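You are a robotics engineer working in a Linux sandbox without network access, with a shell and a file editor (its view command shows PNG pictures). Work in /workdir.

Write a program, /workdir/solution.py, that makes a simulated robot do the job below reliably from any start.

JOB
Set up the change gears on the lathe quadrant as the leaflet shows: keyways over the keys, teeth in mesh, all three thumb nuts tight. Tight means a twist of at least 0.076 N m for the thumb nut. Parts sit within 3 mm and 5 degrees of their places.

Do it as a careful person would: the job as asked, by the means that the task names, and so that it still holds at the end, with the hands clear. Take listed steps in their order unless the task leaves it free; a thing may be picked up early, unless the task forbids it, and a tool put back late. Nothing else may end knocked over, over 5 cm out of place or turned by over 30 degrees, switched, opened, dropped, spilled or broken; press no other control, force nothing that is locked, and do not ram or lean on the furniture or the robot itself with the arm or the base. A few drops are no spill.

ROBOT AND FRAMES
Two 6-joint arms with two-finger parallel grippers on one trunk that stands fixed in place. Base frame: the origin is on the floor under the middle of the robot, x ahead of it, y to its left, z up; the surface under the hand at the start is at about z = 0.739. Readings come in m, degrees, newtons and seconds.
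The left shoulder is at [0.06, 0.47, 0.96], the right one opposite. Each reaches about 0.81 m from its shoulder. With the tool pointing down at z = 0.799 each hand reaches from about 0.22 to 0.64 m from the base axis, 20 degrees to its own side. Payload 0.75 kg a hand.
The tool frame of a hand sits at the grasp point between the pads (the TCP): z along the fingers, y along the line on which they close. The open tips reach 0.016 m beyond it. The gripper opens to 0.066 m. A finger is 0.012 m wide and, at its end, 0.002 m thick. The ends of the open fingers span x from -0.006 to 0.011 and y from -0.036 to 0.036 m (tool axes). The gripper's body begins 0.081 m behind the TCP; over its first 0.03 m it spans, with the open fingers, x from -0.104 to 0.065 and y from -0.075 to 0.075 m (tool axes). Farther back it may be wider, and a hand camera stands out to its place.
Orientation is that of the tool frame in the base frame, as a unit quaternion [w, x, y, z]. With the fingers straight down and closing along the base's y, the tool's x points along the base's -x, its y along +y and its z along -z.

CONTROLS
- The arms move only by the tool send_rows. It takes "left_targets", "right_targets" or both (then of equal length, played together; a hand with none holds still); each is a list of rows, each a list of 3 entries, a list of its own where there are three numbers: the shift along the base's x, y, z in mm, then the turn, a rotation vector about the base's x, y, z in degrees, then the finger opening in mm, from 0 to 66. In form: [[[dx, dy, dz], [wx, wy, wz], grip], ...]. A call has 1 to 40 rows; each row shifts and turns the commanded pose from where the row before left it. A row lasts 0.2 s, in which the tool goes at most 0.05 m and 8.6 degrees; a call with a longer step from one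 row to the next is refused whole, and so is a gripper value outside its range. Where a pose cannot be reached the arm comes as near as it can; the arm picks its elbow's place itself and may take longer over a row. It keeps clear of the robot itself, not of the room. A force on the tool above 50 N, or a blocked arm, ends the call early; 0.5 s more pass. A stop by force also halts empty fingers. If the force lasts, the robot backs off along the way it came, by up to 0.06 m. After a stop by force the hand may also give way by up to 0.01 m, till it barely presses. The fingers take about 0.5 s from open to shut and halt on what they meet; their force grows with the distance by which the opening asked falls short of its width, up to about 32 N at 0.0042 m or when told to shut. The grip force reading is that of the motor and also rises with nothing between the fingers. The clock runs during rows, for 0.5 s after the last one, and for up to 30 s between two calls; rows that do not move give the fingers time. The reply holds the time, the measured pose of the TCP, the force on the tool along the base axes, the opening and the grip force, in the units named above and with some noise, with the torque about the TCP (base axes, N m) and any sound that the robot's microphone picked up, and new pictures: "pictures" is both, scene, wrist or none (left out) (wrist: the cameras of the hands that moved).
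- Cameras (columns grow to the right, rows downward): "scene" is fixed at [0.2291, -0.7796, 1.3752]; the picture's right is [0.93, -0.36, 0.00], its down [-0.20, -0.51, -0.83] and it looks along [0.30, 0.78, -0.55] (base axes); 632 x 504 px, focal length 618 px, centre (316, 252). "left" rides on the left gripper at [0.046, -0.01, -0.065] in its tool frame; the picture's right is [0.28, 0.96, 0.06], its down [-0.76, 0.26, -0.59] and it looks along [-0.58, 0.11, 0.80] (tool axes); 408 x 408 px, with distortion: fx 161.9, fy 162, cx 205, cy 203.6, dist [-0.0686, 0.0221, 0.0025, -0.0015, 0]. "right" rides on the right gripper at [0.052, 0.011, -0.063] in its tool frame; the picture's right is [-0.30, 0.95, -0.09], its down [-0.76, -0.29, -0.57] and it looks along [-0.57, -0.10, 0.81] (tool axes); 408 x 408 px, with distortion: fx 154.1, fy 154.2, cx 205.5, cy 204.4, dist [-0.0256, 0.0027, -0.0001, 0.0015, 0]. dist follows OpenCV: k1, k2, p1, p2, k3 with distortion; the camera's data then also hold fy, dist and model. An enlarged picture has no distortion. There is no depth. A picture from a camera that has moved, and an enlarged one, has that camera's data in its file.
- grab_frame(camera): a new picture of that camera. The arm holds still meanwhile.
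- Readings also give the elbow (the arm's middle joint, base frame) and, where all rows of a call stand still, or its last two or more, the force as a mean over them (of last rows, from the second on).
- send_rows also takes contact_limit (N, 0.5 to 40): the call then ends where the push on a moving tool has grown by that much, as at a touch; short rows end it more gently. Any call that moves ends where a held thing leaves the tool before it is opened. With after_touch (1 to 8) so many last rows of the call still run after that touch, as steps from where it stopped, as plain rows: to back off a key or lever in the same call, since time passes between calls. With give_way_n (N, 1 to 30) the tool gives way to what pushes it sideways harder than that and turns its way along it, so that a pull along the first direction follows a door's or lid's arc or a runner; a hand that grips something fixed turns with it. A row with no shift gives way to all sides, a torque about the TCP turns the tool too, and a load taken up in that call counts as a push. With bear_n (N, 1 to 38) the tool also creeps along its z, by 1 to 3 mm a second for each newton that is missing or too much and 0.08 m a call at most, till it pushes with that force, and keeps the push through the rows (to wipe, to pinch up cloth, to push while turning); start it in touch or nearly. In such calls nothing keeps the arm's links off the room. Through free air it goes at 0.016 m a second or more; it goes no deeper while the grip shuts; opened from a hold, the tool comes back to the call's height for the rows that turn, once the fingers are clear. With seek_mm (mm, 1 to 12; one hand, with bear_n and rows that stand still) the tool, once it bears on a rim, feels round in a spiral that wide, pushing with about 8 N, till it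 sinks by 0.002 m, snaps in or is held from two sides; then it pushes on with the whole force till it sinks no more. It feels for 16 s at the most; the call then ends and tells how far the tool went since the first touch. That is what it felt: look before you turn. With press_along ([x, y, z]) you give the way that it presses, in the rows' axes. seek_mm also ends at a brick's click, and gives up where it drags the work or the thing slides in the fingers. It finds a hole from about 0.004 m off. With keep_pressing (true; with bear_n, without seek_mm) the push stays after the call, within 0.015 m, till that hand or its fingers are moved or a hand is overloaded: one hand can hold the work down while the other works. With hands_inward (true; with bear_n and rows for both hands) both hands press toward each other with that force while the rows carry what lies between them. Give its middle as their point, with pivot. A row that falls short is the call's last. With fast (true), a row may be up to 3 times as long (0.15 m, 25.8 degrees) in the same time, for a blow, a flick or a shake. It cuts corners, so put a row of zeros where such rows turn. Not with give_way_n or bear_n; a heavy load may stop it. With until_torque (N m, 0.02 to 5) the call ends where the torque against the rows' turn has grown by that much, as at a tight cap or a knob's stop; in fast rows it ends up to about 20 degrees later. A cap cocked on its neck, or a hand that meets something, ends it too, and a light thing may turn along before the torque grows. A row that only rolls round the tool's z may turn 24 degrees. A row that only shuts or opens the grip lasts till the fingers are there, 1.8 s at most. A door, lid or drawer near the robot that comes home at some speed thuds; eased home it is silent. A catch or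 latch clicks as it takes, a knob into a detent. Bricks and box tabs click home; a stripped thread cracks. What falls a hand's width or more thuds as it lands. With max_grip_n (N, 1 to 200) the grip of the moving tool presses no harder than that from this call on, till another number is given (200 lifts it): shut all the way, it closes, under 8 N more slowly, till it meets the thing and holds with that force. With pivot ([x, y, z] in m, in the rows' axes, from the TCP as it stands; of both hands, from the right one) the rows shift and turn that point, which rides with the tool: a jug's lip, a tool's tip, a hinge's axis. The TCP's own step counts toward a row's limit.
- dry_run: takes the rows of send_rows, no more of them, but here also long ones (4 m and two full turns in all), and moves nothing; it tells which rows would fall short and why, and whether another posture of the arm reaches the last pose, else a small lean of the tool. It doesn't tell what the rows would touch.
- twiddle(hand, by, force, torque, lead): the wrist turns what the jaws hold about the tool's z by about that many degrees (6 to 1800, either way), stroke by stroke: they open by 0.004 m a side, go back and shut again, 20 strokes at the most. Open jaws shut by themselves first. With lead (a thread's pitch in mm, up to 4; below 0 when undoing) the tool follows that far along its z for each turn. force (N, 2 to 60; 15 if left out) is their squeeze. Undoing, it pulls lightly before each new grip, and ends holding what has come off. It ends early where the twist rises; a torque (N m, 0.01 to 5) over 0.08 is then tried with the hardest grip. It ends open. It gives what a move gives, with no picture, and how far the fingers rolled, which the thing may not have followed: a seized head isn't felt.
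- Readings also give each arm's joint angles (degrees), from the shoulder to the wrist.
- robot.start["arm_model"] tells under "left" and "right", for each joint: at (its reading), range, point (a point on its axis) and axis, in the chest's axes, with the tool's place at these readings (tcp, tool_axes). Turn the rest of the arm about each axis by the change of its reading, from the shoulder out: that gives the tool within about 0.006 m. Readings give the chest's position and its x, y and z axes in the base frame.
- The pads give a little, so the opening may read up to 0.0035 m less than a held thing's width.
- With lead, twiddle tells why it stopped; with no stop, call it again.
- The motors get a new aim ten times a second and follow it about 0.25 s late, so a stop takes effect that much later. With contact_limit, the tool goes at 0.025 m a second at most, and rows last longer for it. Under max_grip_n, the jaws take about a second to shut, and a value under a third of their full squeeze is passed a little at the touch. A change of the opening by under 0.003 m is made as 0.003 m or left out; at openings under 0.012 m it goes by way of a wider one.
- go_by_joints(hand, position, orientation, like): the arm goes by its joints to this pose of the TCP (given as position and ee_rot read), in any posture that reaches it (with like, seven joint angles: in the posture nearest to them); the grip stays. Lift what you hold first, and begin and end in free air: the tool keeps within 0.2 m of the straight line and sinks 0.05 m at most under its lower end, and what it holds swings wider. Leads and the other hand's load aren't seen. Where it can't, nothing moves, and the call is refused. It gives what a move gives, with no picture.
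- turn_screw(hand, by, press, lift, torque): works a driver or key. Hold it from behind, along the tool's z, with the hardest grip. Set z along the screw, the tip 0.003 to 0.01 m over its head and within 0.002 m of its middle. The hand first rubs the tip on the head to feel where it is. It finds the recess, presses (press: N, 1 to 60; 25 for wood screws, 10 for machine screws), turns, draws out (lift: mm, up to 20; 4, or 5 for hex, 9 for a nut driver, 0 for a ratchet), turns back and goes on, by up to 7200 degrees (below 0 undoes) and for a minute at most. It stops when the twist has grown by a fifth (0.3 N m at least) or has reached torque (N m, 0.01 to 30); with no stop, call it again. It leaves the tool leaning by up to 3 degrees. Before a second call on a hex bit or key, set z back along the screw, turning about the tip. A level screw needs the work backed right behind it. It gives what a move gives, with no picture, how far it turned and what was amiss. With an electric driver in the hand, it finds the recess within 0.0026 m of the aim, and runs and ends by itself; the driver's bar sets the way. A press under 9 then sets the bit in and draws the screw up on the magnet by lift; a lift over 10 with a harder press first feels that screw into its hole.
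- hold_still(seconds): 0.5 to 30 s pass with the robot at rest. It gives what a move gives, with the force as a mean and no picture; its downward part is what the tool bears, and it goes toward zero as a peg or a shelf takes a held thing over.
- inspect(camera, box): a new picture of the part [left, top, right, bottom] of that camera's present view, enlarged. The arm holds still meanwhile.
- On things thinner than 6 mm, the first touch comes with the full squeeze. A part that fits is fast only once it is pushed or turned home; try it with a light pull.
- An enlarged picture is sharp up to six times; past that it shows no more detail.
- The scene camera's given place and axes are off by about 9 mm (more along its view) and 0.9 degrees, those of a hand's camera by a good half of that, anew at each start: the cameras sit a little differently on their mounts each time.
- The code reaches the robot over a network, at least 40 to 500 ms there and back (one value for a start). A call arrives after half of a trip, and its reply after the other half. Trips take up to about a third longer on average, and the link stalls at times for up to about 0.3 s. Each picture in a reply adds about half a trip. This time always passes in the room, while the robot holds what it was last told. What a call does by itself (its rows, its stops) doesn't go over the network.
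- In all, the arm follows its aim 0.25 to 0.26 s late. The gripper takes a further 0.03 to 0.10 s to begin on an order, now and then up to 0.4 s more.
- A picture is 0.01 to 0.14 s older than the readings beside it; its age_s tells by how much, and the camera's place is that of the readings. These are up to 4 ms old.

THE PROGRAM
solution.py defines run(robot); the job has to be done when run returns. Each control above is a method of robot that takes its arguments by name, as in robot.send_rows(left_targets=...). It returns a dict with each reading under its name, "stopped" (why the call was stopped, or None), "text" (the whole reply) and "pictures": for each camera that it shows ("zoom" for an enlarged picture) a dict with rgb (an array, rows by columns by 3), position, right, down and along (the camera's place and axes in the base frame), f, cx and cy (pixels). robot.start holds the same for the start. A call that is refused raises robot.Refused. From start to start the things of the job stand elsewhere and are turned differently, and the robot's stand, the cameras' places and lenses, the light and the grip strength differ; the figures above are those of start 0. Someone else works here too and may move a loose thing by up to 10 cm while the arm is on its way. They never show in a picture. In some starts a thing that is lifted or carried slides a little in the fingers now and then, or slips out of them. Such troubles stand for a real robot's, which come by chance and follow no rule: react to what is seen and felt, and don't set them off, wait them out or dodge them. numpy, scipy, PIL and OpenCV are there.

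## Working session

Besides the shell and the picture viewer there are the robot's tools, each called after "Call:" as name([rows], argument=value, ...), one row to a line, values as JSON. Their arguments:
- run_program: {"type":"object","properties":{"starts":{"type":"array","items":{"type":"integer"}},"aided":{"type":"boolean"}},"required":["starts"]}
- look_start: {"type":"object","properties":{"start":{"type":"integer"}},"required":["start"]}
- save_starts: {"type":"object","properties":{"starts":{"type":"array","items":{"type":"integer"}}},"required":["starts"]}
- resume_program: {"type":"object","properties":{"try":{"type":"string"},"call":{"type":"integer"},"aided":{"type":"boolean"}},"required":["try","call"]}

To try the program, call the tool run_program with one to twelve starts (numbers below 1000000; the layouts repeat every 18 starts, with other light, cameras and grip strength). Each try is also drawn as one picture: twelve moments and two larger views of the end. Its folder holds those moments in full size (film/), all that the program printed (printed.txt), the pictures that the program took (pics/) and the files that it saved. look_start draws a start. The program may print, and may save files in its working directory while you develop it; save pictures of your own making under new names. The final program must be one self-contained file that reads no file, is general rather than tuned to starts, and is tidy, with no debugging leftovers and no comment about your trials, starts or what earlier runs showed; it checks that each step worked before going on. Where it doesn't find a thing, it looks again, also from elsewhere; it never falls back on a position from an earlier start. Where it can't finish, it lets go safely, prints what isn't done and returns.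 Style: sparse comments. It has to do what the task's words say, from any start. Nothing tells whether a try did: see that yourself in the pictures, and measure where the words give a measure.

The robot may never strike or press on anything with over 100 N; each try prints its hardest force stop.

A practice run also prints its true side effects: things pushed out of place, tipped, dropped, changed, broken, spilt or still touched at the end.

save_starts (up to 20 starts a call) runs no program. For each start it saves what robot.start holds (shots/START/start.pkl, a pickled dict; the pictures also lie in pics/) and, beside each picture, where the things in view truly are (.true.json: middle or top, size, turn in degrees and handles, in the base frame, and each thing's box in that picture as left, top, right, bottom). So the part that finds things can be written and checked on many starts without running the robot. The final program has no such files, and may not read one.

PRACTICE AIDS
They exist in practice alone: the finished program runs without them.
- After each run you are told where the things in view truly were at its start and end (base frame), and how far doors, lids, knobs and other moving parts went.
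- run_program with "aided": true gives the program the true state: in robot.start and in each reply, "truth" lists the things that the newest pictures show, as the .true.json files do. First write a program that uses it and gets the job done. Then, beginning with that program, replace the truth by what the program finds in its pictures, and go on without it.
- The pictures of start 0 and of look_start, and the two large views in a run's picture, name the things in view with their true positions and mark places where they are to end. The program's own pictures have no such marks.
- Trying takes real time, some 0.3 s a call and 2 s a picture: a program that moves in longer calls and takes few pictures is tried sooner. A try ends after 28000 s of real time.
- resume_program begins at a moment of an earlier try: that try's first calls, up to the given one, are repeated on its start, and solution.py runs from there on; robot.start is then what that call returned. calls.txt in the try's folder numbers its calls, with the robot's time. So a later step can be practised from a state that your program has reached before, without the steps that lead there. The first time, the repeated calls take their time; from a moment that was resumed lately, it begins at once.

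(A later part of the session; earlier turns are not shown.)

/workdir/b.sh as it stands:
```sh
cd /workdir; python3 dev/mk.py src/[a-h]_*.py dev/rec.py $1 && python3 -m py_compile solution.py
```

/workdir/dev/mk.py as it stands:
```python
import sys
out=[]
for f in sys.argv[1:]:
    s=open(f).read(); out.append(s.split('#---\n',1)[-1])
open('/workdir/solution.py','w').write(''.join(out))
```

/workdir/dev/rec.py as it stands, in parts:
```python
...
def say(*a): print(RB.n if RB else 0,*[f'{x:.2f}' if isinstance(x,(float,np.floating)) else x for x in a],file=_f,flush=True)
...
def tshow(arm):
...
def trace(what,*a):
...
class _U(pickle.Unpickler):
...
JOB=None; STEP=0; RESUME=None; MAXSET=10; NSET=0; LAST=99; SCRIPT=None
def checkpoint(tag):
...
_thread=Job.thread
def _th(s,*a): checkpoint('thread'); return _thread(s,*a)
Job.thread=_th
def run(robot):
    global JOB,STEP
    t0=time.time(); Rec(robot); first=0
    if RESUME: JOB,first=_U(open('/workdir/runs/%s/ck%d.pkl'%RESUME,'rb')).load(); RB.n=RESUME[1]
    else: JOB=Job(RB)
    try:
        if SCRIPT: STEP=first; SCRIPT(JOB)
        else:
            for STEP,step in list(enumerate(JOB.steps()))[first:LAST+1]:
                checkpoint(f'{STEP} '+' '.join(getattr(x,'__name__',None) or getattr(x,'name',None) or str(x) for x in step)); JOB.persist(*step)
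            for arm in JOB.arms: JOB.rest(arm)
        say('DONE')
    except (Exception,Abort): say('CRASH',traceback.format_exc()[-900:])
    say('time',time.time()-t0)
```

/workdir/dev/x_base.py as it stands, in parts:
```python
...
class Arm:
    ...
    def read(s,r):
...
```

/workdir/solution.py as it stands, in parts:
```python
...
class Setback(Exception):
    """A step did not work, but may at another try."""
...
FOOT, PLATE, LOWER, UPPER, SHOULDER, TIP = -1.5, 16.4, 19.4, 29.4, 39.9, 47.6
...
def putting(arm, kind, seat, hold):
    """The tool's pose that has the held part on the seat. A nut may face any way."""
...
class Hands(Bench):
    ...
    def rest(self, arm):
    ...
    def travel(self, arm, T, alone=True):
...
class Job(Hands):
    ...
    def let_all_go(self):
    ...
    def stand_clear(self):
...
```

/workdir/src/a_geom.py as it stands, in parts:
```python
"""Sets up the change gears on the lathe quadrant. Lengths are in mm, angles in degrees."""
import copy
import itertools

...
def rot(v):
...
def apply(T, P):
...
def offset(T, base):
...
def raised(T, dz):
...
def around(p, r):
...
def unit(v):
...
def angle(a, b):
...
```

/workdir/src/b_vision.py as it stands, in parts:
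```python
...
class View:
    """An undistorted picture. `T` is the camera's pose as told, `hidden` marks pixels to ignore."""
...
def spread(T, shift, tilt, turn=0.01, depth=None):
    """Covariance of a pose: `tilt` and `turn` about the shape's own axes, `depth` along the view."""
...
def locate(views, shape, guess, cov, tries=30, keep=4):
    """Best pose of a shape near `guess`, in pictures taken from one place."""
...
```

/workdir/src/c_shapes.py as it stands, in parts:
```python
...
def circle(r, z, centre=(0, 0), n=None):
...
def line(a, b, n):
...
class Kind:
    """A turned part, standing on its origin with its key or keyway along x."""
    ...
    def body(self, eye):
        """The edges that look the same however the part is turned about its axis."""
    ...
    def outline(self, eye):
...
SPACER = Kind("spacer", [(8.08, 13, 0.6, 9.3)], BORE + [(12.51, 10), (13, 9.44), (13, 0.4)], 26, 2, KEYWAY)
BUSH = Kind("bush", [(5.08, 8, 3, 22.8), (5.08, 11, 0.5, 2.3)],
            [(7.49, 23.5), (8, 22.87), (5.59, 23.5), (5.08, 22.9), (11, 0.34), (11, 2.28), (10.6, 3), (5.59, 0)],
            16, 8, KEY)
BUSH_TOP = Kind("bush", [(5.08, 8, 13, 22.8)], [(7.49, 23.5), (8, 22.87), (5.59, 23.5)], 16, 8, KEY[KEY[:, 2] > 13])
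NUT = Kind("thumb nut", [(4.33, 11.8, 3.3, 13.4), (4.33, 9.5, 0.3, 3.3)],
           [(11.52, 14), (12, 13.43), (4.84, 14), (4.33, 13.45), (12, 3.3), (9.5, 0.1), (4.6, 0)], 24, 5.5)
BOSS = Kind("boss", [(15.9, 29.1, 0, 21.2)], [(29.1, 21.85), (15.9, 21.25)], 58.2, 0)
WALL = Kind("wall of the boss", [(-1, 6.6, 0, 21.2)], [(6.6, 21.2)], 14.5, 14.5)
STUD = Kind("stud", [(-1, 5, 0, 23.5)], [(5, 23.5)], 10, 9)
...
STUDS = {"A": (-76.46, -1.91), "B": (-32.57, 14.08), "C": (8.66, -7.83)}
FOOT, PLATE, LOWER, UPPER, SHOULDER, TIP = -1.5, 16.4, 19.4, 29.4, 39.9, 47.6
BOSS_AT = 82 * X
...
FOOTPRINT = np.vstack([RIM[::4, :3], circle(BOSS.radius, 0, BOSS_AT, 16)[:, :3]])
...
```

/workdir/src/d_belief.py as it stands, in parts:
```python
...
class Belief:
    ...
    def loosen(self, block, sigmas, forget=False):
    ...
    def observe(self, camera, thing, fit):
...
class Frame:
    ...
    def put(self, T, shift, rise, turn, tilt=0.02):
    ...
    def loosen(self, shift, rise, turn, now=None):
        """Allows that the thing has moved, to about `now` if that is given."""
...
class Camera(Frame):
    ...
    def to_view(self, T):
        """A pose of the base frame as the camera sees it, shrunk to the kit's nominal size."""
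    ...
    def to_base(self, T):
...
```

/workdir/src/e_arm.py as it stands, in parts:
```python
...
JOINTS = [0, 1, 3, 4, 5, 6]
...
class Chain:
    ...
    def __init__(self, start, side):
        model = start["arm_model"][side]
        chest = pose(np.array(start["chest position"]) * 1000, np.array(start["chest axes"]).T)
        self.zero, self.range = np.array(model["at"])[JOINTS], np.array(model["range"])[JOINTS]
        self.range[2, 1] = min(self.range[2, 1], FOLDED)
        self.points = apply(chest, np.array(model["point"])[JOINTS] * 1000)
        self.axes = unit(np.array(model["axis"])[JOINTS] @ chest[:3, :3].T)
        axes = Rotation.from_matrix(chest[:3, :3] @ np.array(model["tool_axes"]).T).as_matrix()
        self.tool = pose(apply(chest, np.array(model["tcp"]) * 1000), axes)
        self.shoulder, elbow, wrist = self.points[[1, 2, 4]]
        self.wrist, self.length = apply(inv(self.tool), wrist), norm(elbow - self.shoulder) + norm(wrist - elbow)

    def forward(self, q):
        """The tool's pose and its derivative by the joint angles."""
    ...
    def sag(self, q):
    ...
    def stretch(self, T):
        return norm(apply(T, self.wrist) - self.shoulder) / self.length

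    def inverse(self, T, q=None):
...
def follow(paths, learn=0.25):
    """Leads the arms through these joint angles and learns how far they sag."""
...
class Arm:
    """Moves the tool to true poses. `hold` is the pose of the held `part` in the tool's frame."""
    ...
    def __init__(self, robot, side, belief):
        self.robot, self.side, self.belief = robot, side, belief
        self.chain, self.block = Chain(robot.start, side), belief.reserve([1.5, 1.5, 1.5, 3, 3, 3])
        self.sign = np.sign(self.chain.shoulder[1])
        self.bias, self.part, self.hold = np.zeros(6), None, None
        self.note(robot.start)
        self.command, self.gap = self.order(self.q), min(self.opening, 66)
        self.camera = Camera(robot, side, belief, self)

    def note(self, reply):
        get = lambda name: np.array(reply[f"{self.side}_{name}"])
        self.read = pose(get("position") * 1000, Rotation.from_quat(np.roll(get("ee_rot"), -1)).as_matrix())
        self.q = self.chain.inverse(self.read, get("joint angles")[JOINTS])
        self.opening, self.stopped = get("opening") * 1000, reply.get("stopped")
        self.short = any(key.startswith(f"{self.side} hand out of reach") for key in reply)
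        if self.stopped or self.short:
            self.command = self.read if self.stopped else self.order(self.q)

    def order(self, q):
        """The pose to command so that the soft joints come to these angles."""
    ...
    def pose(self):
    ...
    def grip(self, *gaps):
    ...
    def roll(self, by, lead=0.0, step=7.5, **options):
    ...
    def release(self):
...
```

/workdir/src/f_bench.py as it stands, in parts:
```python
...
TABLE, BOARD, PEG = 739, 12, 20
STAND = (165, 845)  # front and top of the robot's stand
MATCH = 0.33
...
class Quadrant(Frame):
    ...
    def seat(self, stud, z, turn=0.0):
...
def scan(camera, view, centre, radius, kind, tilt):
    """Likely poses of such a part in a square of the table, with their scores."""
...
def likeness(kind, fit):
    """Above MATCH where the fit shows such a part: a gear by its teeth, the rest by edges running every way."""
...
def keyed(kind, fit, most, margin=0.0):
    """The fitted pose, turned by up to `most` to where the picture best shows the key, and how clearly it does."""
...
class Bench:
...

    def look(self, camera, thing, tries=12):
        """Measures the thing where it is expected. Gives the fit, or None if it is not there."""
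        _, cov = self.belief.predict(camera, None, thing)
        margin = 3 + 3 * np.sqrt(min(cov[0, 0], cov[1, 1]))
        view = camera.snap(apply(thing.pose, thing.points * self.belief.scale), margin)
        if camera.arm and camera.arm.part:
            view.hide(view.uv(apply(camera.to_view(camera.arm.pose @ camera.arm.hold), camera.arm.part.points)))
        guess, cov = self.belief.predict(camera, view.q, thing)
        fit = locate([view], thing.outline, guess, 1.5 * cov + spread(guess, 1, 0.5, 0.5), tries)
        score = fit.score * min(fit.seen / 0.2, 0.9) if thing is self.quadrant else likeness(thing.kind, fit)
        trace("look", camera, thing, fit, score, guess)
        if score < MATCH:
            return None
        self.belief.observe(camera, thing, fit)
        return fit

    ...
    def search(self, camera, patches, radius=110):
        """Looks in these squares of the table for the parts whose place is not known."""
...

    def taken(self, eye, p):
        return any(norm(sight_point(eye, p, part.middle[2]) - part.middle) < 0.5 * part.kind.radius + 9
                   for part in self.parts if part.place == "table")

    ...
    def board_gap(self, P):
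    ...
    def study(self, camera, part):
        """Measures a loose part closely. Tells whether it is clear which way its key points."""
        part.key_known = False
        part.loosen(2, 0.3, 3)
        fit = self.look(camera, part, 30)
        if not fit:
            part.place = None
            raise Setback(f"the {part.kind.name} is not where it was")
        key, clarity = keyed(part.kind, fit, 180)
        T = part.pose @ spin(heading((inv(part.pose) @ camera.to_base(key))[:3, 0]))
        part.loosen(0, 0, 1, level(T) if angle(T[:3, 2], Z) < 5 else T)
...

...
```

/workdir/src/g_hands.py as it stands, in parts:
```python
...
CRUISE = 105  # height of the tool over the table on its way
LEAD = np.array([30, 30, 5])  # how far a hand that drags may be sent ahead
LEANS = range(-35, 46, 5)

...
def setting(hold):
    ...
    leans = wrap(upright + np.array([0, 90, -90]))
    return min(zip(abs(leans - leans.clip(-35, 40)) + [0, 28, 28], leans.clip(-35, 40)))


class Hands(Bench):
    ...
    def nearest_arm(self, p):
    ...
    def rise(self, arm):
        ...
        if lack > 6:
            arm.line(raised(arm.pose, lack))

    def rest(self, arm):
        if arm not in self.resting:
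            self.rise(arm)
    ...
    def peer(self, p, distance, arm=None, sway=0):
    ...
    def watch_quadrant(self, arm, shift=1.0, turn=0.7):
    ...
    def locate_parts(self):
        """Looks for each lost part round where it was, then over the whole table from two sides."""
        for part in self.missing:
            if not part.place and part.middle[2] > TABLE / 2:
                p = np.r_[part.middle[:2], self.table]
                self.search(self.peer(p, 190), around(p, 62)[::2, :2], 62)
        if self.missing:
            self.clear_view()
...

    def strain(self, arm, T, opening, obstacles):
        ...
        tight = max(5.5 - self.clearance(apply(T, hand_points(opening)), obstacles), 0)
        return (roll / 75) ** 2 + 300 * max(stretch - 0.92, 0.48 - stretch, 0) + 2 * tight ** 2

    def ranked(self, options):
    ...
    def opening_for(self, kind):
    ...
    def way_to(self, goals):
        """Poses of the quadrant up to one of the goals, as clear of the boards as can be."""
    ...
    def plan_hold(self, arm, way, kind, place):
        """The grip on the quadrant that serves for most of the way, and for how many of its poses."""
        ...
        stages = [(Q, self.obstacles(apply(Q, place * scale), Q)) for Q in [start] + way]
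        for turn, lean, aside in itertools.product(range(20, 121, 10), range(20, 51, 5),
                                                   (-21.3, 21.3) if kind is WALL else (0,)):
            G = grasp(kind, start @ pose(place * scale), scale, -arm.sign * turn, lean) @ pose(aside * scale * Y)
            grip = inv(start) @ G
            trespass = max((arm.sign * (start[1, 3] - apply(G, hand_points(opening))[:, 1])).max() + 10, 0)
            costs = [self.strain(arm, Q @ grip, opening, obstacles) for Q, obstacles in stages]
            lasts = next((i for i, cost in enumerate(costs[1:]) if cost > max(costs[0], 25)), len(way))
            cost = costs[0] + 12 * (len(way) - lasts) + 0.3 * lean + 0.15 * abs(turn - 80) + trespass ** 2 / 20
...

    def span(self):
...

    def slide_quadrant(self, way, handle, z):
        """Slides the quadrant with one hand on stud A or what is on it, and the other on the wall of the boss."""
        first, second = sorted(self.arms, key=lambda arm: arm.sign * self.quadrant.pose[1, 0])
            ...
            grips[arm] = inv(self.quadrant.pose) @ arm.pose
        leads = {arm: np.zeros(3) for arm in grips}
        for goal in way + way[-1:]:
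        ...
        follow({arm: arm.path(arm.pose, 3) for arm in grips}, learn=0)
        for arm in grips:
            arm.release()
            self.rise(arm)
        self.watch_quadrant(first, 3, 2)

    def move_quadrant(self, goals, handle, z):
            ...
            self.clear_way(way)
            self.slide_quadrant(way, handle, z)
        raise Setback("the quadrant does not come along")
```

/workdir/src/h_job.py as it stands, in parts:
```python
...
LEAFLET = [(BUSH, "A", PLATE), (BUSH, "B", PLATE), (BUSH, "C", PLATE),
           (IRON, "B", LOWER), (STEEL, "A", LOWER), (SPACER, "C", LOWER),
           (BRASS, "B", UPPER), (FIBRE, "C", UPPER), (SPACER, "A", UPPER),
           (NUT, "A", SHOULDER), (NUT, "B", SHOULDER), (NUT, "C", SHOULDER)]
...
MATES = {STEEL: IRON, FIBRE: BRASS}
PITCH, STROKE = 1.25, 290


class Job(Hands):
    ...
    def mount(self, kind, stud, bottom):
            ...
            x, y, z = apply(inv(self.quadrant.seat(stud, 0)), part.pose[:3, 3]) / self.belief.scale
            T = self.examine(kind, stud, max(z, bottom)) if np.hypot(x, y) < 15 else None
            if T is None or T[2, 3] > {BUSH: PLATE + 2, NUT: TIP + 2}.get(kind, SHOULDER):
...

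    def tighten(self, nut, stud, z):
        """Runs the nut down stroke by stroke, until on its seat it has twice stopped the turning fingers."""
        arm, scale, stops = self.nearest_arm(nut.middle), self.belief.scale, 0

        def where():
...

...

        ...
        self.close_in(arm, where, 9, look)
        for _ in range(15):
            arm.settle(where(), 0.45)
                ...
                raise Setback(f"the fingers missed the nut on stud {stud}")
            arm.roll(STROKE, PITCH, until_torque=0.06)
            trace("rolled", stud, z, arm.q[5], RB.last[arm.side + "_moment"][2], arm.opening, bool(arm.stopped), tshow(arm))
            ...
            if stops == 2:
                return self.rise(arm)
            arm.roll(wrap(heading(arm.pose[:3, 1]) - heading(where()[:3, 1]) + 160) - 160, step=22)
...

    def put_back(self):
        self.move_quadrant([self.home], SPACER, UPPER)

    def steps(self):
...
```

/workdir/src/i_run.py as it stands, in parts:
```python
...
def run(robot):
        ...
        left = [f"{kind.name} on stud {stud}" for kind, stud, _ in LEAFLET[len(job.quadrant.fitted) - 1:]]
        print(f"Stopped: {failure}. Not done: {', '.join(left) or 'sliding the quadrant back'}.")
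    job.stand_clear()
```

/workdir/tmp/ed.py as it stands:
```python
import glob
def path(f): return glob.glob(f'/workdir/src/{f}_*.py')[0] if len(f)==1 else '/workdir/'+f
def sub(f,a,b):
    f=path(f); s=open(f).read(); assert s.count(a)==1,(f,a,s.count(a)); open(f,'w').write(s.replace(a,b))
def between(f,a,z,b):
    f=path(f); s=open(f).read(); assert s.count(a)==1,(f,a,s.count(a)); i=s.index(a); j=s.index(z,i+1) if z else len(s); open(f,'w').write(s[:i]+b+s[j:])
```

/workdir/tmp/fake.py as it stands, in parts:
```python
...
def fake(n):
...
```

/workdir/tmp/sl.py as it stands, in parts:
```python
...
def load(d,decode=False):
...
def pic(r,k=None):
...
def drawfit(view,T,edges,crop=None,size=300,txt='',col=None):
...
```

```bash
cd /workdir; sed -n '/^class Fit/,/^def slide/p' src/b_vision.py; cat tmp/sf.py; cd tmp; cat > fl.py <<'EOF'
from sl import *
from f_bench import *
FL=lambda k: pose(k.height*Z,rot(180*X))
def cases(run,name,lo=0,hi=9999,most=99):
    L=load(run); P={e[1]:e[3] for e in L if e[0]=='inspect'}; last=-99; k=0
    for e in L:
        if e[0]=='fit' and e[3]['name']==name and lo<=e[1]<=hi:
            txt=[l for l in open(f'/workdir/runs/{run}/out.txt') if l.startswith(f'{e[1]} plan')]
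            if txt and k<most: k+=1; yield e[1],View(pic(P[e[1]])),e[3]['T']
def both_ways(k,v,T):
    return [locate([v],k.body,G,spread(G,2,3,3,4),40) for G in (T,T@FL(k))]
if __name__=='__main__':
    ims=[]
    for a in [('041_start3',2650,2660),('041_start3',900,980),('041_start0',0,9999)]:
        for n,v,T in cases(a[0],'thumb nut',*a[1:],1):
            for f in both_ways(NUT,v,T): ims.append(drawfit(v,f.T,NUT.body(inv(f.T)[:3,3]),1.25,330,f'{n} {likeness(NUT,f):.2f} {f.merit:.2f}'))
    cv2.imwrite('a.png',np.vstack([np.hstack(ims[0::2]),np.hstack(ims[1::2])]))
EOF
python3 fl.py
```

```text
class Fit:
    """A shape's pose in the camera's frame, with the share of its outline in view and borne out."""

    def __init__(self, views, edges, T, info):
        hits, shown = (np.concatenate(x) for x in zip(*(v.support(T, edges) for v in views)))
        self.T, self.info, self.views = T, info, views
        self.seen, self.score = shown.mean(), hits.sum() / (shown.sum() + 10)
        self.merit = (hits - 0.15 * shown).mean()


def spread(T, shift, tilt, turn=0.01, depth=None):
    """Covariance of a pose: `tilt` and `turn` about the shape's own axes, `depth` along the view."""
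    ray, axis = unit(T[:3, 3]), T[:3, 2]
    C = np.diag([shift ** 2] * 3 + [tilt ** 2] * 3).astype(float)
    C[:3, :3] += ((depth or shift) ** 2 - shift ** 2) * np.outer(ray, ray)
    C[3:, 3:] += (turn ** 2 - tilt ** 2) * np.outer(axis, axis)
    return C


def locate(views, shape, guess, cov, tries=30, keep=4):
    """Best pose of a shape near `guess`, in pictures taken from one place."""
    view, edges, stiffness = views[0], shape(inv(guess)[:3, 3]), inv(cov)
    P = apply(guess, edges[:, :3])
    inside = ((view.uv(P) > -60) & (view.uv(P) < view.size + 60)).all(1) & (P[:, 2] > 15)
    if inside.sum() < 12:
        return Fit(views, edges, guess, np.zeros((6, 6)))
    depth, few = np.median(P[inside, 2]), edges[inside][::1 + inside.sum() // 220]
    pixels = min(2.5 * np.sqrt(min(cov[0, 0], cov[1, 1])) * view.f / depth + 6, 200)
    step, found = 2 if pixels < 50 else 3, []
    reach = int(pixels / step)
    draws = np.random.default_rng(1).standard_normal((tries, 6)) @ np.linalg.cholesky(cov).T
    ray = unit(guess[:3, 3])
    draws[:, :3], draws[0] = np.outer(draws[:, :3] @ ray, ray), 0
    k = np.arange(-reach, reach + 1) / reach
    fade = 1 - 0.1 * (k[:, None] ** 2 + k ** 2)
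    for d in draws:
        T = nudge(guess, d)
        _, top, _, at = cv2.minMaxLoc(slide(view, T, few, reach, step) * fade)
        found.append((top, shifted(view, T, (np.array(at) - reach) * step, depth)))
    found.sort(key=lambda f: -f[0])
    starts, fits = [guess] + [f[1] for f in found[:keep]], []
    for _ in range(3):
        fits += [Fit([view], few, *refine([view], few, T, guess, stiffness, (6, 4, 3, 2))) for T in starts]
        T = max(fits, key=lambda f: f.merit - 0.002 * offset(f.T, guess) @ stiffness @ offset(f.T, guess)).T
        starts = [pose(T[:3, 3] * k, T) for k in (0.984, 1.016)]
    edges = shape(inv(T)[:3, 3])
    return Fit(views, edges, *refine(views, edges, T, guess, stiffness, (4, 2.5, 2, 2)))
from sl import *; from mont import mont
def show(run,ns,size=400,cols=4,crop=1.5,out='/workdir/tmp/a.png'):
    P={};ims=[];F={}
    for e in load(run):
        if e[0]=='fit': F.setdefault(e[1],[]).append(e[3])
        elif isinstance(e[3],dict) and e[3].get('pictures') and e[1] in ns: P[e[1]]=e[3]
    for n in ns:
        if n not in P: continue
        v=View(pic(P[n]))
        if n not in F: im=cv2.resize(v.rgb[...,::-1],None,fx=size/v.size.max(),fy=size/v.size.max()); cv2.putText(im,str(n),(3,14),0,0.45,(0,255,255),1); ims.append(im)
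        for f in F.get(n,[]):
            v.hidden=cv2.imdecode(f['hidden'],0); uv=v.uv(apply(f['T'],f['edges'][:,:3]))
            ims.append(drawfit(v,f['T'],f['edges'].astype(float),crop if crop and np.ptp(uv,axis=0).max()*crop<v.size.max() else None,size,f"{n} {f['name']} {f['score']:.2f}"))
    if out: mont(ims,min(cols,len(ims)),out)
    return ims
if __name__=='__main__':
    a=sys.argv[1:]; o={}; ims=[]; runs=[]
    for x in a:
        if '=' in x: k,v=x.split('='); o[k]=eval(v)
        elif 'start' in x: runs.append((x,[]))
        elif '-' in x: p,q=x.split('-'); runs[-1][1].extend(range(int(p),int(q)+1))
        else: runs[-1][1].append(int(x))
    for r,ns in runs: ims+=show(r,ns,out=None,**o)
    mont(ims,min(o.get('cols',4),len(ims)),'/workdir/tmp/a.png')
```

View /workdir/tmp/a.png

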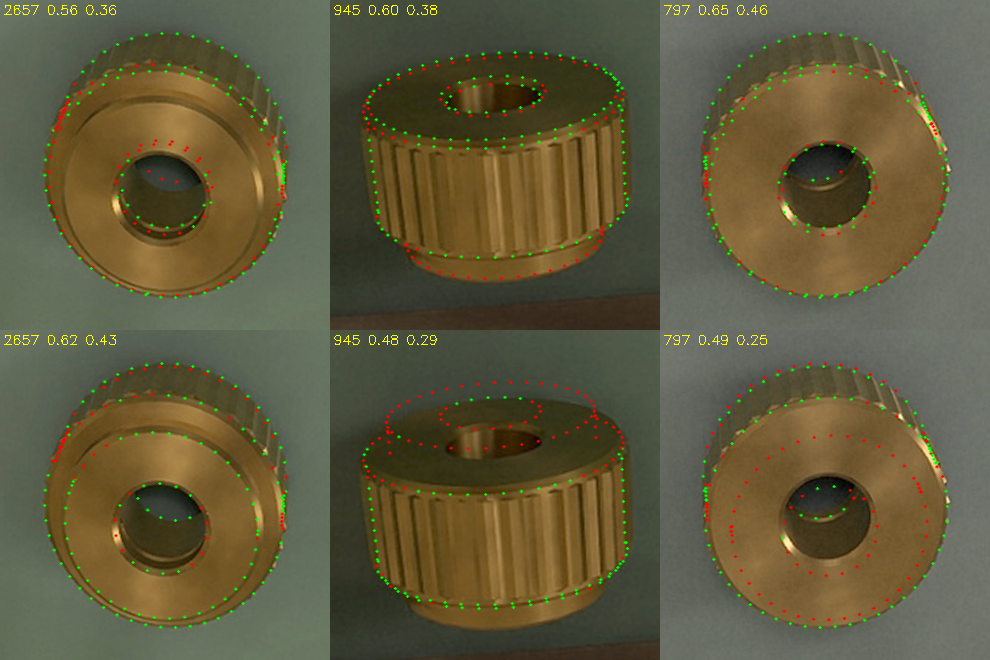

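```bash
cd /workdir/tmp; cat > fl2.py <<'EOF'
from fl import *
def mk(rc,zc,zk): return Kind("thumb nut", [(4.33, 11.8, zk, 13.4), (4.33, rc, 0.55, zk)],[(11.52, 14), (12, 13.43), (4.84, 14), (4.33, 13.45), (12, zk),(rc,zc),(rc,0.55), (rc-.5, 0), (4.84, 0),(4.33,.55)], 24, 5.5)
C=[c for a in [('041_start3',2650,2660),('041_start3',900,1010)] for c in cases(a[0],'thumb nut',*a[1:],3)]
for p in [(10,3,3.5),(9.8,3,3.5),(10.2,3,3.5),(10,2.5,3.),(10,2.8,3.3),(10,3.3,3.8)]:
    k=mk(*p); print(p,[[round(float(f.merit),2) for f in both_ways(k,v,T)] for n,v,T in C])
k=mk(10,3,3.5)
for s in (0,1,5,7,10,12):
    print(s,[[round(float(x),2) for f in both_ways(k,v,T) for x in (f.merit,likeness(k,f))] for n,v,T in cases(f'041_start{s}','thumb nut')])
EOF
python3 fl2.py
```

```text
(10, 3, 3.5) [[0.37, 0.49], [0.38, 0.24], [0.4, 0.2], [0.4, 0.15]]
(9.8, 3, 3.5) [[0.37, 0.39], [0.36, 0.17], [0.38, 0.2], [0.38, 0.19]]
(10.2, 3, 3.5) [[0.37, 0.38], [0.38, 0.24], [0.4, 0.2], [0.39, 0.19]]
(10, 2.5, 3.0) [[0.36, 0.44], [0.35, 0.15], [0.36, 0.14], [0.35, 0.13]]
(10, 2.8, 3.3) [[0.35, 0.48], [0.36, 0.19], [0.38, 0.14], [0.37, 0.18]]
(10, 3.3, 3.8) [[0.36, 0.48], [0.35, 0.22], [0.37, 0.16], [0.36, 0.16]]
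0 [[0.47, 0.66, 0.15, 0.37], [0.48, 0.64, 0.17, 0.39], [0.51, 0.68, 0.19, 0.36], [0.49, 0.66, 0.14, 0.37]]
1 [[0.45, 0.64, 0.15, 0.37], [0.41, 0.6, 0.14, 0.34], [0.4, 0.61, 0.11, 0.3]]
5 [[0.49, 0.65, 0.16, 0.36], [0.49, 0.63, 0.15, 0.36], [0.46, 0.61, 0.15, 0.38], [0.48, 0.66, 0.14, 0.36]]
7 [[0.46, 0.6, 0.2, 0.4], [0.45, 0.61, 0.19, 0.4], [0.43, 0.57, 0.18, 0.39]]
10 [[0.46, 0.62, 0.15, 0.35], [0.33, 0.37, 0.27, 0.34], [0.34, 0.42, 0.14, 0.33], [0.46, 0.6, 0.15, 0.35], [0.45, 0.6, 0.15, 0.36], [0.46, 0.6, 0.17, 0.38]]
12 [[0.47, 0.63, 0.17, 0.39], [0.41, 0.6, 0.18, 0.42], [0.46, 0.62, 0.17, 0.36], [0.44, 0.62, 0.17, 0.41], [0.42, 0.61, 0.19, 0.42]]
```

```bash
cd /workdir/tmp; grep -n "def hide" -A8 ../src/b_vision.py; cat fake.py; python3 - <<'EOF'
from ed import *
sub('c','''NUT = Kind("thumb nut", [(4.33, 11.8, 3.3, 13.4), (4.33, 9.5, 0.3, 3.3)],
           [(11.52, 14), (12, 13.43), (4.84, 14), (4.33, 13.45), (12, 3.3), (9.5, 0.1), (4.6, 0)], 24, 5.5)''',
'''NUT = Kind("thumb nut", [(4.33, 11.8, 3.5, 13.4), (4.33, 10, 0.55, 3.5)],
           [(11.52, 14), (12, 13.43), (4.84, 14), (4.33, 13.45), (12, 3.5), (10, 3), (10, 0.55), (9.5, 0), (4.84, 0),
            (4.33, 0.55)], 24, 5.5)''')
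sub('c','[(6.6, 21.2)], 14.5, 14.5)','[(6.6, 21.2)], 15.3, 13)')
sub('e','''        self.wrist, self.length = apply(inv(self.tool), wrist), norm(elbow - self.shoulder) + norm(wrist - elbow)
''','''        self.wrist, self.links = apply(inv(self.tool), wrist), norm([elbow - self.shoulder, wrist - elbow], axis=1)
''')
sub('e','''        return norm(apply(T, self.wrist) - self.shoulder) / self.length
''','''        return norm(apply(T, self.wrist) - self.shoulder) / self.links.sum()

    def bend(self, T):
        """The angle between forearm and tool. A nearly straight wrist steers badly."""
        out, (upper, fore) = apply(T, self.wrist) - self.shoulder, self.links
        dip = np.degrees(np.arccos((out @ out + fore ** 2 - upper ** 2) / (2 * fore * norm(out))))
        return angle(rot(dip * unit(np.cross(Z, out))) @ out, T[:3, 2])
''')
sub('e','''        self.command, self.gap = self.order(self.q), min(self.opening, 66)
''','''        self.command, self.adrift, self.gap = self.order(self.q), True, min(self.opening, 66)
''')
sub('e','''        self.q = self.chain.inverse(self.read, get("joint angles")[JOINTS])
''','''        self.angles, self.twist = get("joint angles"), -get("moment") @ self.read[:3, 2]
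        self.q = self.chain.inverse(self.read, self.angles[JOINTS])
''')
sub('e','''            self.command = self.read if self.stopped else self.order(self.q)
''','''            self.command, self.adrift = self.read if self.stopped else self.order(self.q), True

    def renew_command(self):
        """After a stop the commanded pose is only roughly known. This sets it anew, in free air."""
        if self.adrift:
            T = self.chain.forward(self.q + self.chain.sag(self.q))[0]
            with contextlib.suppress(self.robot.Refused):
                reply = self.robot.go_by_joints(
                    hand=self.side, position=(T[:3, 3] / 1000).tolist(), like=self.angles.tolist(),
                    orientation=np.roll(Rotation.from_matrix(T[:3, :3]).as_quat(), 1).tolist())
                self.command, self.adrift, self.bias = T, False, np.zeros(6)
                self.note(reply)
''')
sub('a','import copy\n','import contextlib\nimport copy\n')
sub('g','''            arm.line(raised(arm.pose, lack))

''','''            arm.line(raised(arm.pose, lack))
        arm.renew_command()

''')
sub('g','[0, 28, 28]','[0, 50, 50]')
sub('g','''LEAD = np.array([30, 30, 5])  # how far a hand that drags may be sent ahead
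''','''HOVER = 6  # height at which the quadrant is carried
''')
sub('g','''        return (roll / 75) ** 2 + 300 * max(stretch - 0.92, 0.48 - stretch, 0) + 2 * tight ** 2
''','''        straight = max(28 - arm.chain.bend(T), 0)
        return (roll / 75) ** 2 + 300 * max(stretch - 0.92, 0.48 - stretch, 0) + 2 * tight ** 2 + straight ** 2 / 8
''')
sub('g','''range(20, 121, 10), range(20, 51, 5),
                                                   (-21.3, 21.3) if kind is WALL else (0,)):''','''range(-20, 121, 10), range(0, 51, 5),
                                                   (-21.3, 21.3) if kind is WALL else (0,)):''')
sub('g','''            grip = inv(start) @ G
''','''            grip = inv(start) @ G
            if aside * grip[0, 1] < -2:
                continue
''')
between('g','''        leads = {arm: np.zeros(3) for arm in grips}''','''        for arm in grips:
            arm.release()''','''        carried, start = inv(self.span()) @ self.quadrant.pose, self.quadrant.pose
        try:
            for goal in [raised(Q, HOVER) for Q in [start] + way] + way[-1:]:
                follow({arm: arm.path(goal @ grip, 7) for arm, grip in grips.items()})
                trace("carry", *[(offset(arm.pose, goal @ grips[arm])[:3].round(), RB.last[arm.side + "_force"], arm.opening.round(1)) for arm in grips], [(t['foot_top_z'], t['tilt']) for t in RB.last.get('truth', []) if 'quad' in t['name']])
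                if any(arm.short or norm(offset(arm.pose, goal @ grips[arm])[:3]) > 18 for arm in grips):
                    follow({arm: arm.path(self.span() @ carried @ grip, 3) for arm, grip in grips.items()}, learn=0)
                    break
        finally:
            self.quadrant.loosen(4, 0, 3, self.span() @ carried)
''')
sub('g','''        for arm in grips:
            arm.release()
            self.rise(arm)
''','''        for action in (Arm.release, self.rise):
            for arm in grips:
                action(arm)
''')
sub('g','''    def slide_quadrant(self, way, handle, z):
        """Slides the quadrant with''','''    def carry_quadrant(self, way, handle, z):
        """Carries the quadrant with''')
sub('g','self.slide_quadrant(','self.carry_quadrant(')
sub('h','self.move_quadrant([self.home], SPACER, UPPER)','self.move_quadrant([self.home], SPACER, UPPER + 2)')
sub('i','sliding the quadrant back','putting the quadrant back')
sub('h','tries=8','tries=12')
sub('h','PITCH, STROKE = 1.25, 290\n','PITCH, STROKE = 1.25, 290\nTIGHT = 0.076  # N m\n')
sub('h','''    def tighten(self, nut, stud, z):
        """Runs the nut down stroke by stroke, until on its seat it has twice stopped the turning fingers."""
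        arm, scale, stops = self.nearest_arm(nut.middle), self.belief.scale, 0
''','''    def pull(self, arm, idle):
        """Turns the nut on in small steps. Tells whether it took clearly more twist than a tight one must."""
        twists = [0]
        for _ in range(6):
            arm.roll(3)
            twists.append(arm.twist - idle)
            trace("pull", idle, twists[-1], arm.opening, tshow(arm))
            if twists[-1] > 3 * TIGHT or min(twists[-2:]) > 1.5 * TIGHT:
                return True
        return False

    def tighten(self, nut, stud, z):
        """Runs the nut down stroke by stroke, until on its seat it has proved tight in two grips."""
        arm, scale, proofs, idle = self.nearest_arm(nut.middle), self.belief.scale, 0, [0.12]
''')
between('h','''            arm.roll(STROKE, PITCH, until_torque=0.06)''','''                return self.rise(arm)''','''            if not proofs:
                arm.roll(STROKE, PITCH, until_torque=0.06)
                idle += [] if arm.stopped else [arm.twist]
                trace("rolled", stud, z, arm.q[5], arm.twist, arm.opening, bool(arm.stopped), tshow(arm))
            if proofs or (arm.stopped and z < SHOULDER + 2.6):
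                proofs = proofs + 1 if self.pull(arm, np.median(idle)) else 0
            arm.grip(self.opening_for(NUT))
            if proofs == 2:
''')
sub('h','for _ in range(15):','for _ in range(18):')
sub('f','''        key, clarity = keyed(part.kind, fit, 180)
''','''        if part.kind in (BUSH, NUT):
            T = fit.T @ pose(part.kind.height * Z, rot(180 * X))
            flipped = locate(fit.views, part.outline, T, spread(T, 2, 3, 3, 4), 40)
            trace("flip", fit.merit, flipped.merit)
            if flipped.merit > fit.merit:
                fit = flipped
                part.put(camera.to_base(fit.T), 3, 3, 5, 3)
                self.belief.observe(camera, part, fit)
        key, clarity = keyed(part.kind, fit, 180)
''')
EOF
```

```text
32:    def hide(self, uv):
33-        hull = cv2.convexHull(np.int32(np.clip(uv, -30000, 30000)))
34-        cv2.fillConvexPoly(self.hidden, hull, 1)
35-        cv2.polylines(self.hidden, [hull], True, 1, 7)
36-
37-    def sample(self, uv, image=None):
38-        grid = np.float32(uv).reshape(-1, uv.shape[-2], 2)
39-        out = cv2.remap(self.tone if image is None else image, grid, None, cv2.INTER_LINEAR,
40-                        borderMode=cv2.BORDER_REPLICATE)
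from sl import *
import os,builtins,time; os.chdir('/workdir')
from stats import truth
builtins.trace=lambda *a: print(*[f'{x:.2f}' if isinstance(x,float) else x for x in a],end=' | ')
from h_job import *
class FR:
    Refused=KeyError
    def __init__(s,n): s.start=pickle.load(open(f'shots/{n}/start.pkl','rb'))
def fake(n):
    j=Job(FR(n)); T=truth(n); q=[t for t in T if 'quad' in t['name']][0]
    j.belief.x[0]=q['size'][0]/.2218-1
    j.quadrant.put(raised(tpose(q),1.5),1,1,1); j.home=j.quadrant.pose
    for t in T:
        if t['name'] in KINDS:
            p=next(p for p in j.missing if p.kind is KINDS[t['name']]); p.put(tpose(t),1,1,1); p.place='table'
    free=np.ones(CELLS.shape[:2],np.uint8)
    for t in T:
        if 'board' in t['name']:
            P=apply(inv(tpose(t)),np.dstack([CELLS,0*CELLS[...,0]]))[...,:2]; free[(abs(P)<np.array(t['size'][:2])*500).all(-1)]=0
    o,i=(cv2.distanceTransform(m,cv2.DIST_L2,5) for m in (free,1-free)); j.board_map=CELL*(o-i)
    return j
```

```bash
cd /workdir/tmp; python3 - <<'EOF'
from ed import *
sub('b','''    def sample(self, uv, image=None):''','''    def hide_edges(self, T, edges, width):
        P = apply(T, edges[:, :3])
        for uv, depth in zip(self.uv(P).round().astype(int).tolist(), P[:, 2]):
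            cv2.circle(self.hidden, uv, int(width * self.f / depth) + 1, 1, -1)

    def sample(self, uv, image=None):''')
sub('f','''    def taken(self, eye, p):''','''    def search_quadrant(self, camera, part):
        """Looks for a part that has fallen on the quadrant, where it may lie at any height and tilt."""
        kind, found, best = part.kind, [], (MATCH + 0.07, None)

        def snap(points, margin):
            view, Q = camera.snap(points, margin), camera.to_view(self.quadrant.pose)
            view.hide_edges(Q, self.quadrant.outline(inv(Q)[:3, 3]), 0.6)
            return view

        tilts = (0, 25, 50) if kind.teeth else (0, 30, 60) if kind is SPACER else range(0, 181, 30)
        for stud in STUDS:
            centre = self.quadrant.seat(stud, 0)[:3, 3]
            view = snap([centre + 30 * Z], 80)
            for rise, tilt in itertools.product((0, PLATE, UPPER, SHOULDER + 3), tilts):
                found += scan(camera, view, centre + rise * Z, 50, kind, tilt)[:3]
        for _ in range(12):
            if found:
                T = max(found, key=lambda f: f[0])[1]
                found = [f for f in found if norm(offset(f[1], T)[:3]) > 10 or angle(f[1][:3, 2], T[:3, 2]) > 35]
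                view, T = snap(apply(T, kind.points), 12), camera.to_view(T)
                fit = locate([view], kind.outline if kind.teeth else kind.body, T, spread(T, 2, 10, 4, 10), 80)
                trace("identify", camera, camera.to_base(T)[:3, 3], likeness(kind, fit), kind, fit.seen, fit)
                best = max(best, (likeness(kind, fit) * min(fit.seen / 0.7, 1), fit), key=lambda b: b[0])
        if best[1]:
            part.put(camera.to_base(best[1].T), 8, 8, 5, 5)
            self.belief.observe(camera, part, best[1])
            part.place, part.key_known = "table", False

    def taken(self, eye, p):''')
sub('g','''        for part in self.missing:
            if not part.place and part.middle[2] > TABLE / 2:
                p = np.r_[part.middle[:2], self.table]
                self.search(self.peer(p, 190), around(p, 62)[::2, :2], 62)
''','''        middle = self.quadrant.seat("B", UPPER)[:3, 3]
        for part in self.missing:
            p = np.r_[part.middle[:2], self.table]
            if not part.place and part.middle[2] > TABLE / 2:
                self.search(self.peer(p, 190), around(p, 62)[::2, :2], 62)
            for arm in sorted(self.arms, key=lambda arm: arm in self.resting):
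                if not part.place and norm(p - middle) < 200:
                    camera = self.peer(middle, 130, arm)
                    self.watch_quadrant(arm, 2.5, 2)
                    self.search_quadrant(camera, part)
''')
sub('h','''if np.hypot(x, y) < 15 else None''','''if np.hypot(x, y) < 15 and (part.key_known or kind is not BUSH) else None''')
EOF
cat > ph.py <<'EOF'
from fake import *
for n in range(18):
    j=fake(n); print('\n',n,end=' ')
    middle = apply(j.home, np.r_[np.add(STUDS["A"], STUDS["C"]) / 2, 0])
    dx = max(285 - middle[0], STAND[0] + 35 - apply(j.home, FOOTPRINT * j.belief.scale)[:, 0].min())
    way=j.way_to([pose([dx, y - middle[1], 0]) @ j.home for y in (0, 15, -15)])
    for p in j.parts:
        if j.board_gap(p.middle)>0: p.place=None
    builtins.trace=lambda *a: print(f'{a[1][0]} {a[2]:.0f} {a[3]}/{a[4]} l{a[5]:.0f} h{a[6]:.0f}',end=' | ')
    for h,z in ((STUD,PLATE),(SPACER,UPPER+2)):
        g=[j.plan_hold(a,way,*o)[0] for a,o in zip(j.arms,((h,np.r_[STUDS['A'],z]),(WALL,BOSS_AT)))]
        print('bend',[min(round(a.chain.bend(Q@G)) for Q in [j.quadrant.pose]+way if a.chain.stretch(Q@G)<1) for a,G in zip(j.arms,g)],end=' || ')
        j.quadrant.put(way[-1],1,1,1); way=j.way_to([j.home]); j.quadrant.fitted+=[(k,np.r_[STUDS[s],b]) for k,s,b in LEAFLET]
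        for p in j.parts: p.place='stud'
EOF
time python3 ph.py
```

```text
 0 l 8 8/8 l25 h-80 | r 14 8/8 l40 h70 | bend [19, 20] || l 8 8/8 l20 h-90 | r 11 8/8 l25 h100 | bend [30, 27] || 
 1 l 8 7/7 l25 h-80 | r 9 7/7 l25 h70 | bend [19, 15] || l 8 7/7 l20 h-90 | r 8 7/7 l20 h90 | bend [29, 29] || 
 2 l 8 8/8 l25 h-80 | r 15 8/8 l45 h70 | bend [19, 24] || l 8 8/8 l20 h-90 | r 13 8/8 l40 h80 | bend [30, 25] || 
 3 l 8 7/7 l25 h-80 | r 6 7/7 l20 h80 | bend [21, 22] || l 8 7/7 l20 h-90 | r 7 7/7 l15 h90 | bend [32, 31] || 
 4 l 9 8/8 l30 h-80 | r 11 8/8 l30 h90 | bend [16, 19] || l 9 8/8 l25 h-90 | r 12 8/8 l25 h100 | bend [27, 25] || 
 5 l 13 8/8 l40 h-80 | r 7 8/8 l20 h80 | bend [17, 21] || l 11 8/8 l25 h-80 | r 8 8/8 l15 h90 | bend [23, 26] || 
 6 l 15 9/9 l50 h-80 | r 20 9/9 l35 h20 | bend [28, 18] || l 16 9/9 l45 h-90 | r 15 9/9 l50 h80 | bend [26, 35] || 
 7 l 10 7/7 l25 h-90 | r 13 7/7 l35 h70 | bend [24, 15] || l 11 7/7 l25 h-90 | r 14 7/7 l30 h80 | bend [25, 22] || 
 8 l 8 6/6 l25 h-80 | r 6 6/6 l20 h80 | bend [21, 26] || l 8 6/6 l20 h-90 | r 7 6/6 l20 h80 | bend [32, 26] || 
 9 l 17 8/8 l50 h-70 | r 18 8/8 l35 h120 | bend [22, 36] || l 15 8/8 l50 h-80 | r 22 8/8 l50 h120 | bend [27, 48] || 
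 10 l 8 8/8 l20 h-90 | r 14 8/8 l40 h70 | bend [28, 20] || l 8 8/8 l20 h-90 | r 13 8/8 l40 h80 | bend [29, 25] || 
 11 l 9 6/6 l25 h-90 | r 11 6/6 l30 h70 | bend [24, 16] || l 10 6/6 l25 h-90 | r 9 6/6 l25 h80 | bend [25, 25] || 
 12 l 14 8/8 l45 h-80 | r 9 8/8 l30 h80 | bend [23, 18] || l 15 8/8 l45 h-90 | r 8 8/8 l20 h90 | bend [28, 27] || 
 13 l 8 6/6 l25 h-80 | r 6 6/6 l20 h80 | bend [20, 24] || l 8 6/6 l20 h-90 | r 6 6/6 l15 h90 | bend [31, 33] || 
 14 l 8 7/7 l25 h-80 | r 12 7/7 l35 h70 | bend [18, 16] || l 8 7/7 l20 h-90 | r 10 7/7 l20 h100 | bend [29, 26] || 
 15 l 15 9/9 l45 h-70 | r 20 8/9 l20 h90 | bend [19, 17] || l 15 9/9 l50 h-80 | r 14 9/9 l25 h120 | bend [29, 32] || 
 16 l 8 7/7 l25 h-80 | r 7 7/7 l20 h80 | bend [22, 20] || l 8 7/7 l20 h-90 | r 11 7/7 l0 h0 | bend [33, 43] || 
 17 l 9 7/7 l25 h-90 | r 15 7/7 l45 h70 | bend [23, 24] || l 11 7/7 l25 h-90 | r 13 7/7 l40 h80 | bend [24, 25] || /workdir/tmp/fake.py:20: RuntimeWarning: overflow encountered in multiply
  o,i=(cv2.distanceTransform(m,cv2.DIST_L2,5) for m in (free,1-free)); j.board_map=CELL*(o-i)

real	0m36.193s
user	0m40.314s
sys	0m0.104s
```

```bash
cd /workdir; cd tmp; python3 - <<'EOF'
from ed import *
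sub('dev/rec.py','''def _th(s,*a): checkpoint('thread'); return _thread(s,*a)''','''DROPS={}; DROPPED=set(); START=int(os.getcwd().split('start')[-1]) if 'start' in os.getcwd() else 0
def _th(s,arm,stud,bottom):
    if STEP>=DROPS.get(START,99) and STEP not in DROPPED:
        DROPPED.add(STEP); g=np.random.default_rng([START,STEP]); d=np.r_[g.normal(size=2)*g.choice([1.5,5,10]),g.uniform(0,25)]
        T=putting(arm,arm.part.kind,s.quadrant.seat(stud,TIP+8,s.keys[stud]),arm.hold)
        s.travel(arm,pose(d)@T); arm.grip(66,66); s.rise(arm); arm.grip(0,0); say('INJECT',d.round())
        checkpoint('dropped'); raise Setback('injected drop')
    return _thread(s,arm,stud,bottom)''')
sub('dev/rec.py','''            for arm in JOB.arms: JOB.rest(arm)''','''            JOB.stand_clear()''')
sub('dev/rec.py','''    if RESUME: JOB,first=_U(open('/workdir/runs/%s/ck%d.pkl'%RESUME,'rb')).load(); RB.n=RESUME[1]''','''    if RESUME: JOB,first=_U(open('/workdir/runs/%s/ck%d.pkl'%RESUME,'rb')).load(); RB.n=RESUME[1]; DROPPED.add(first); JOB.let_all_go()''')
EOF
cd ..; sh b.sh; echo "DROPS={18:3,19:5,20:6,21:8,22:9,23:12}; MAXSET=24 if START in DROPS else 12" >> solution.py
```

```text
(no output)
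```

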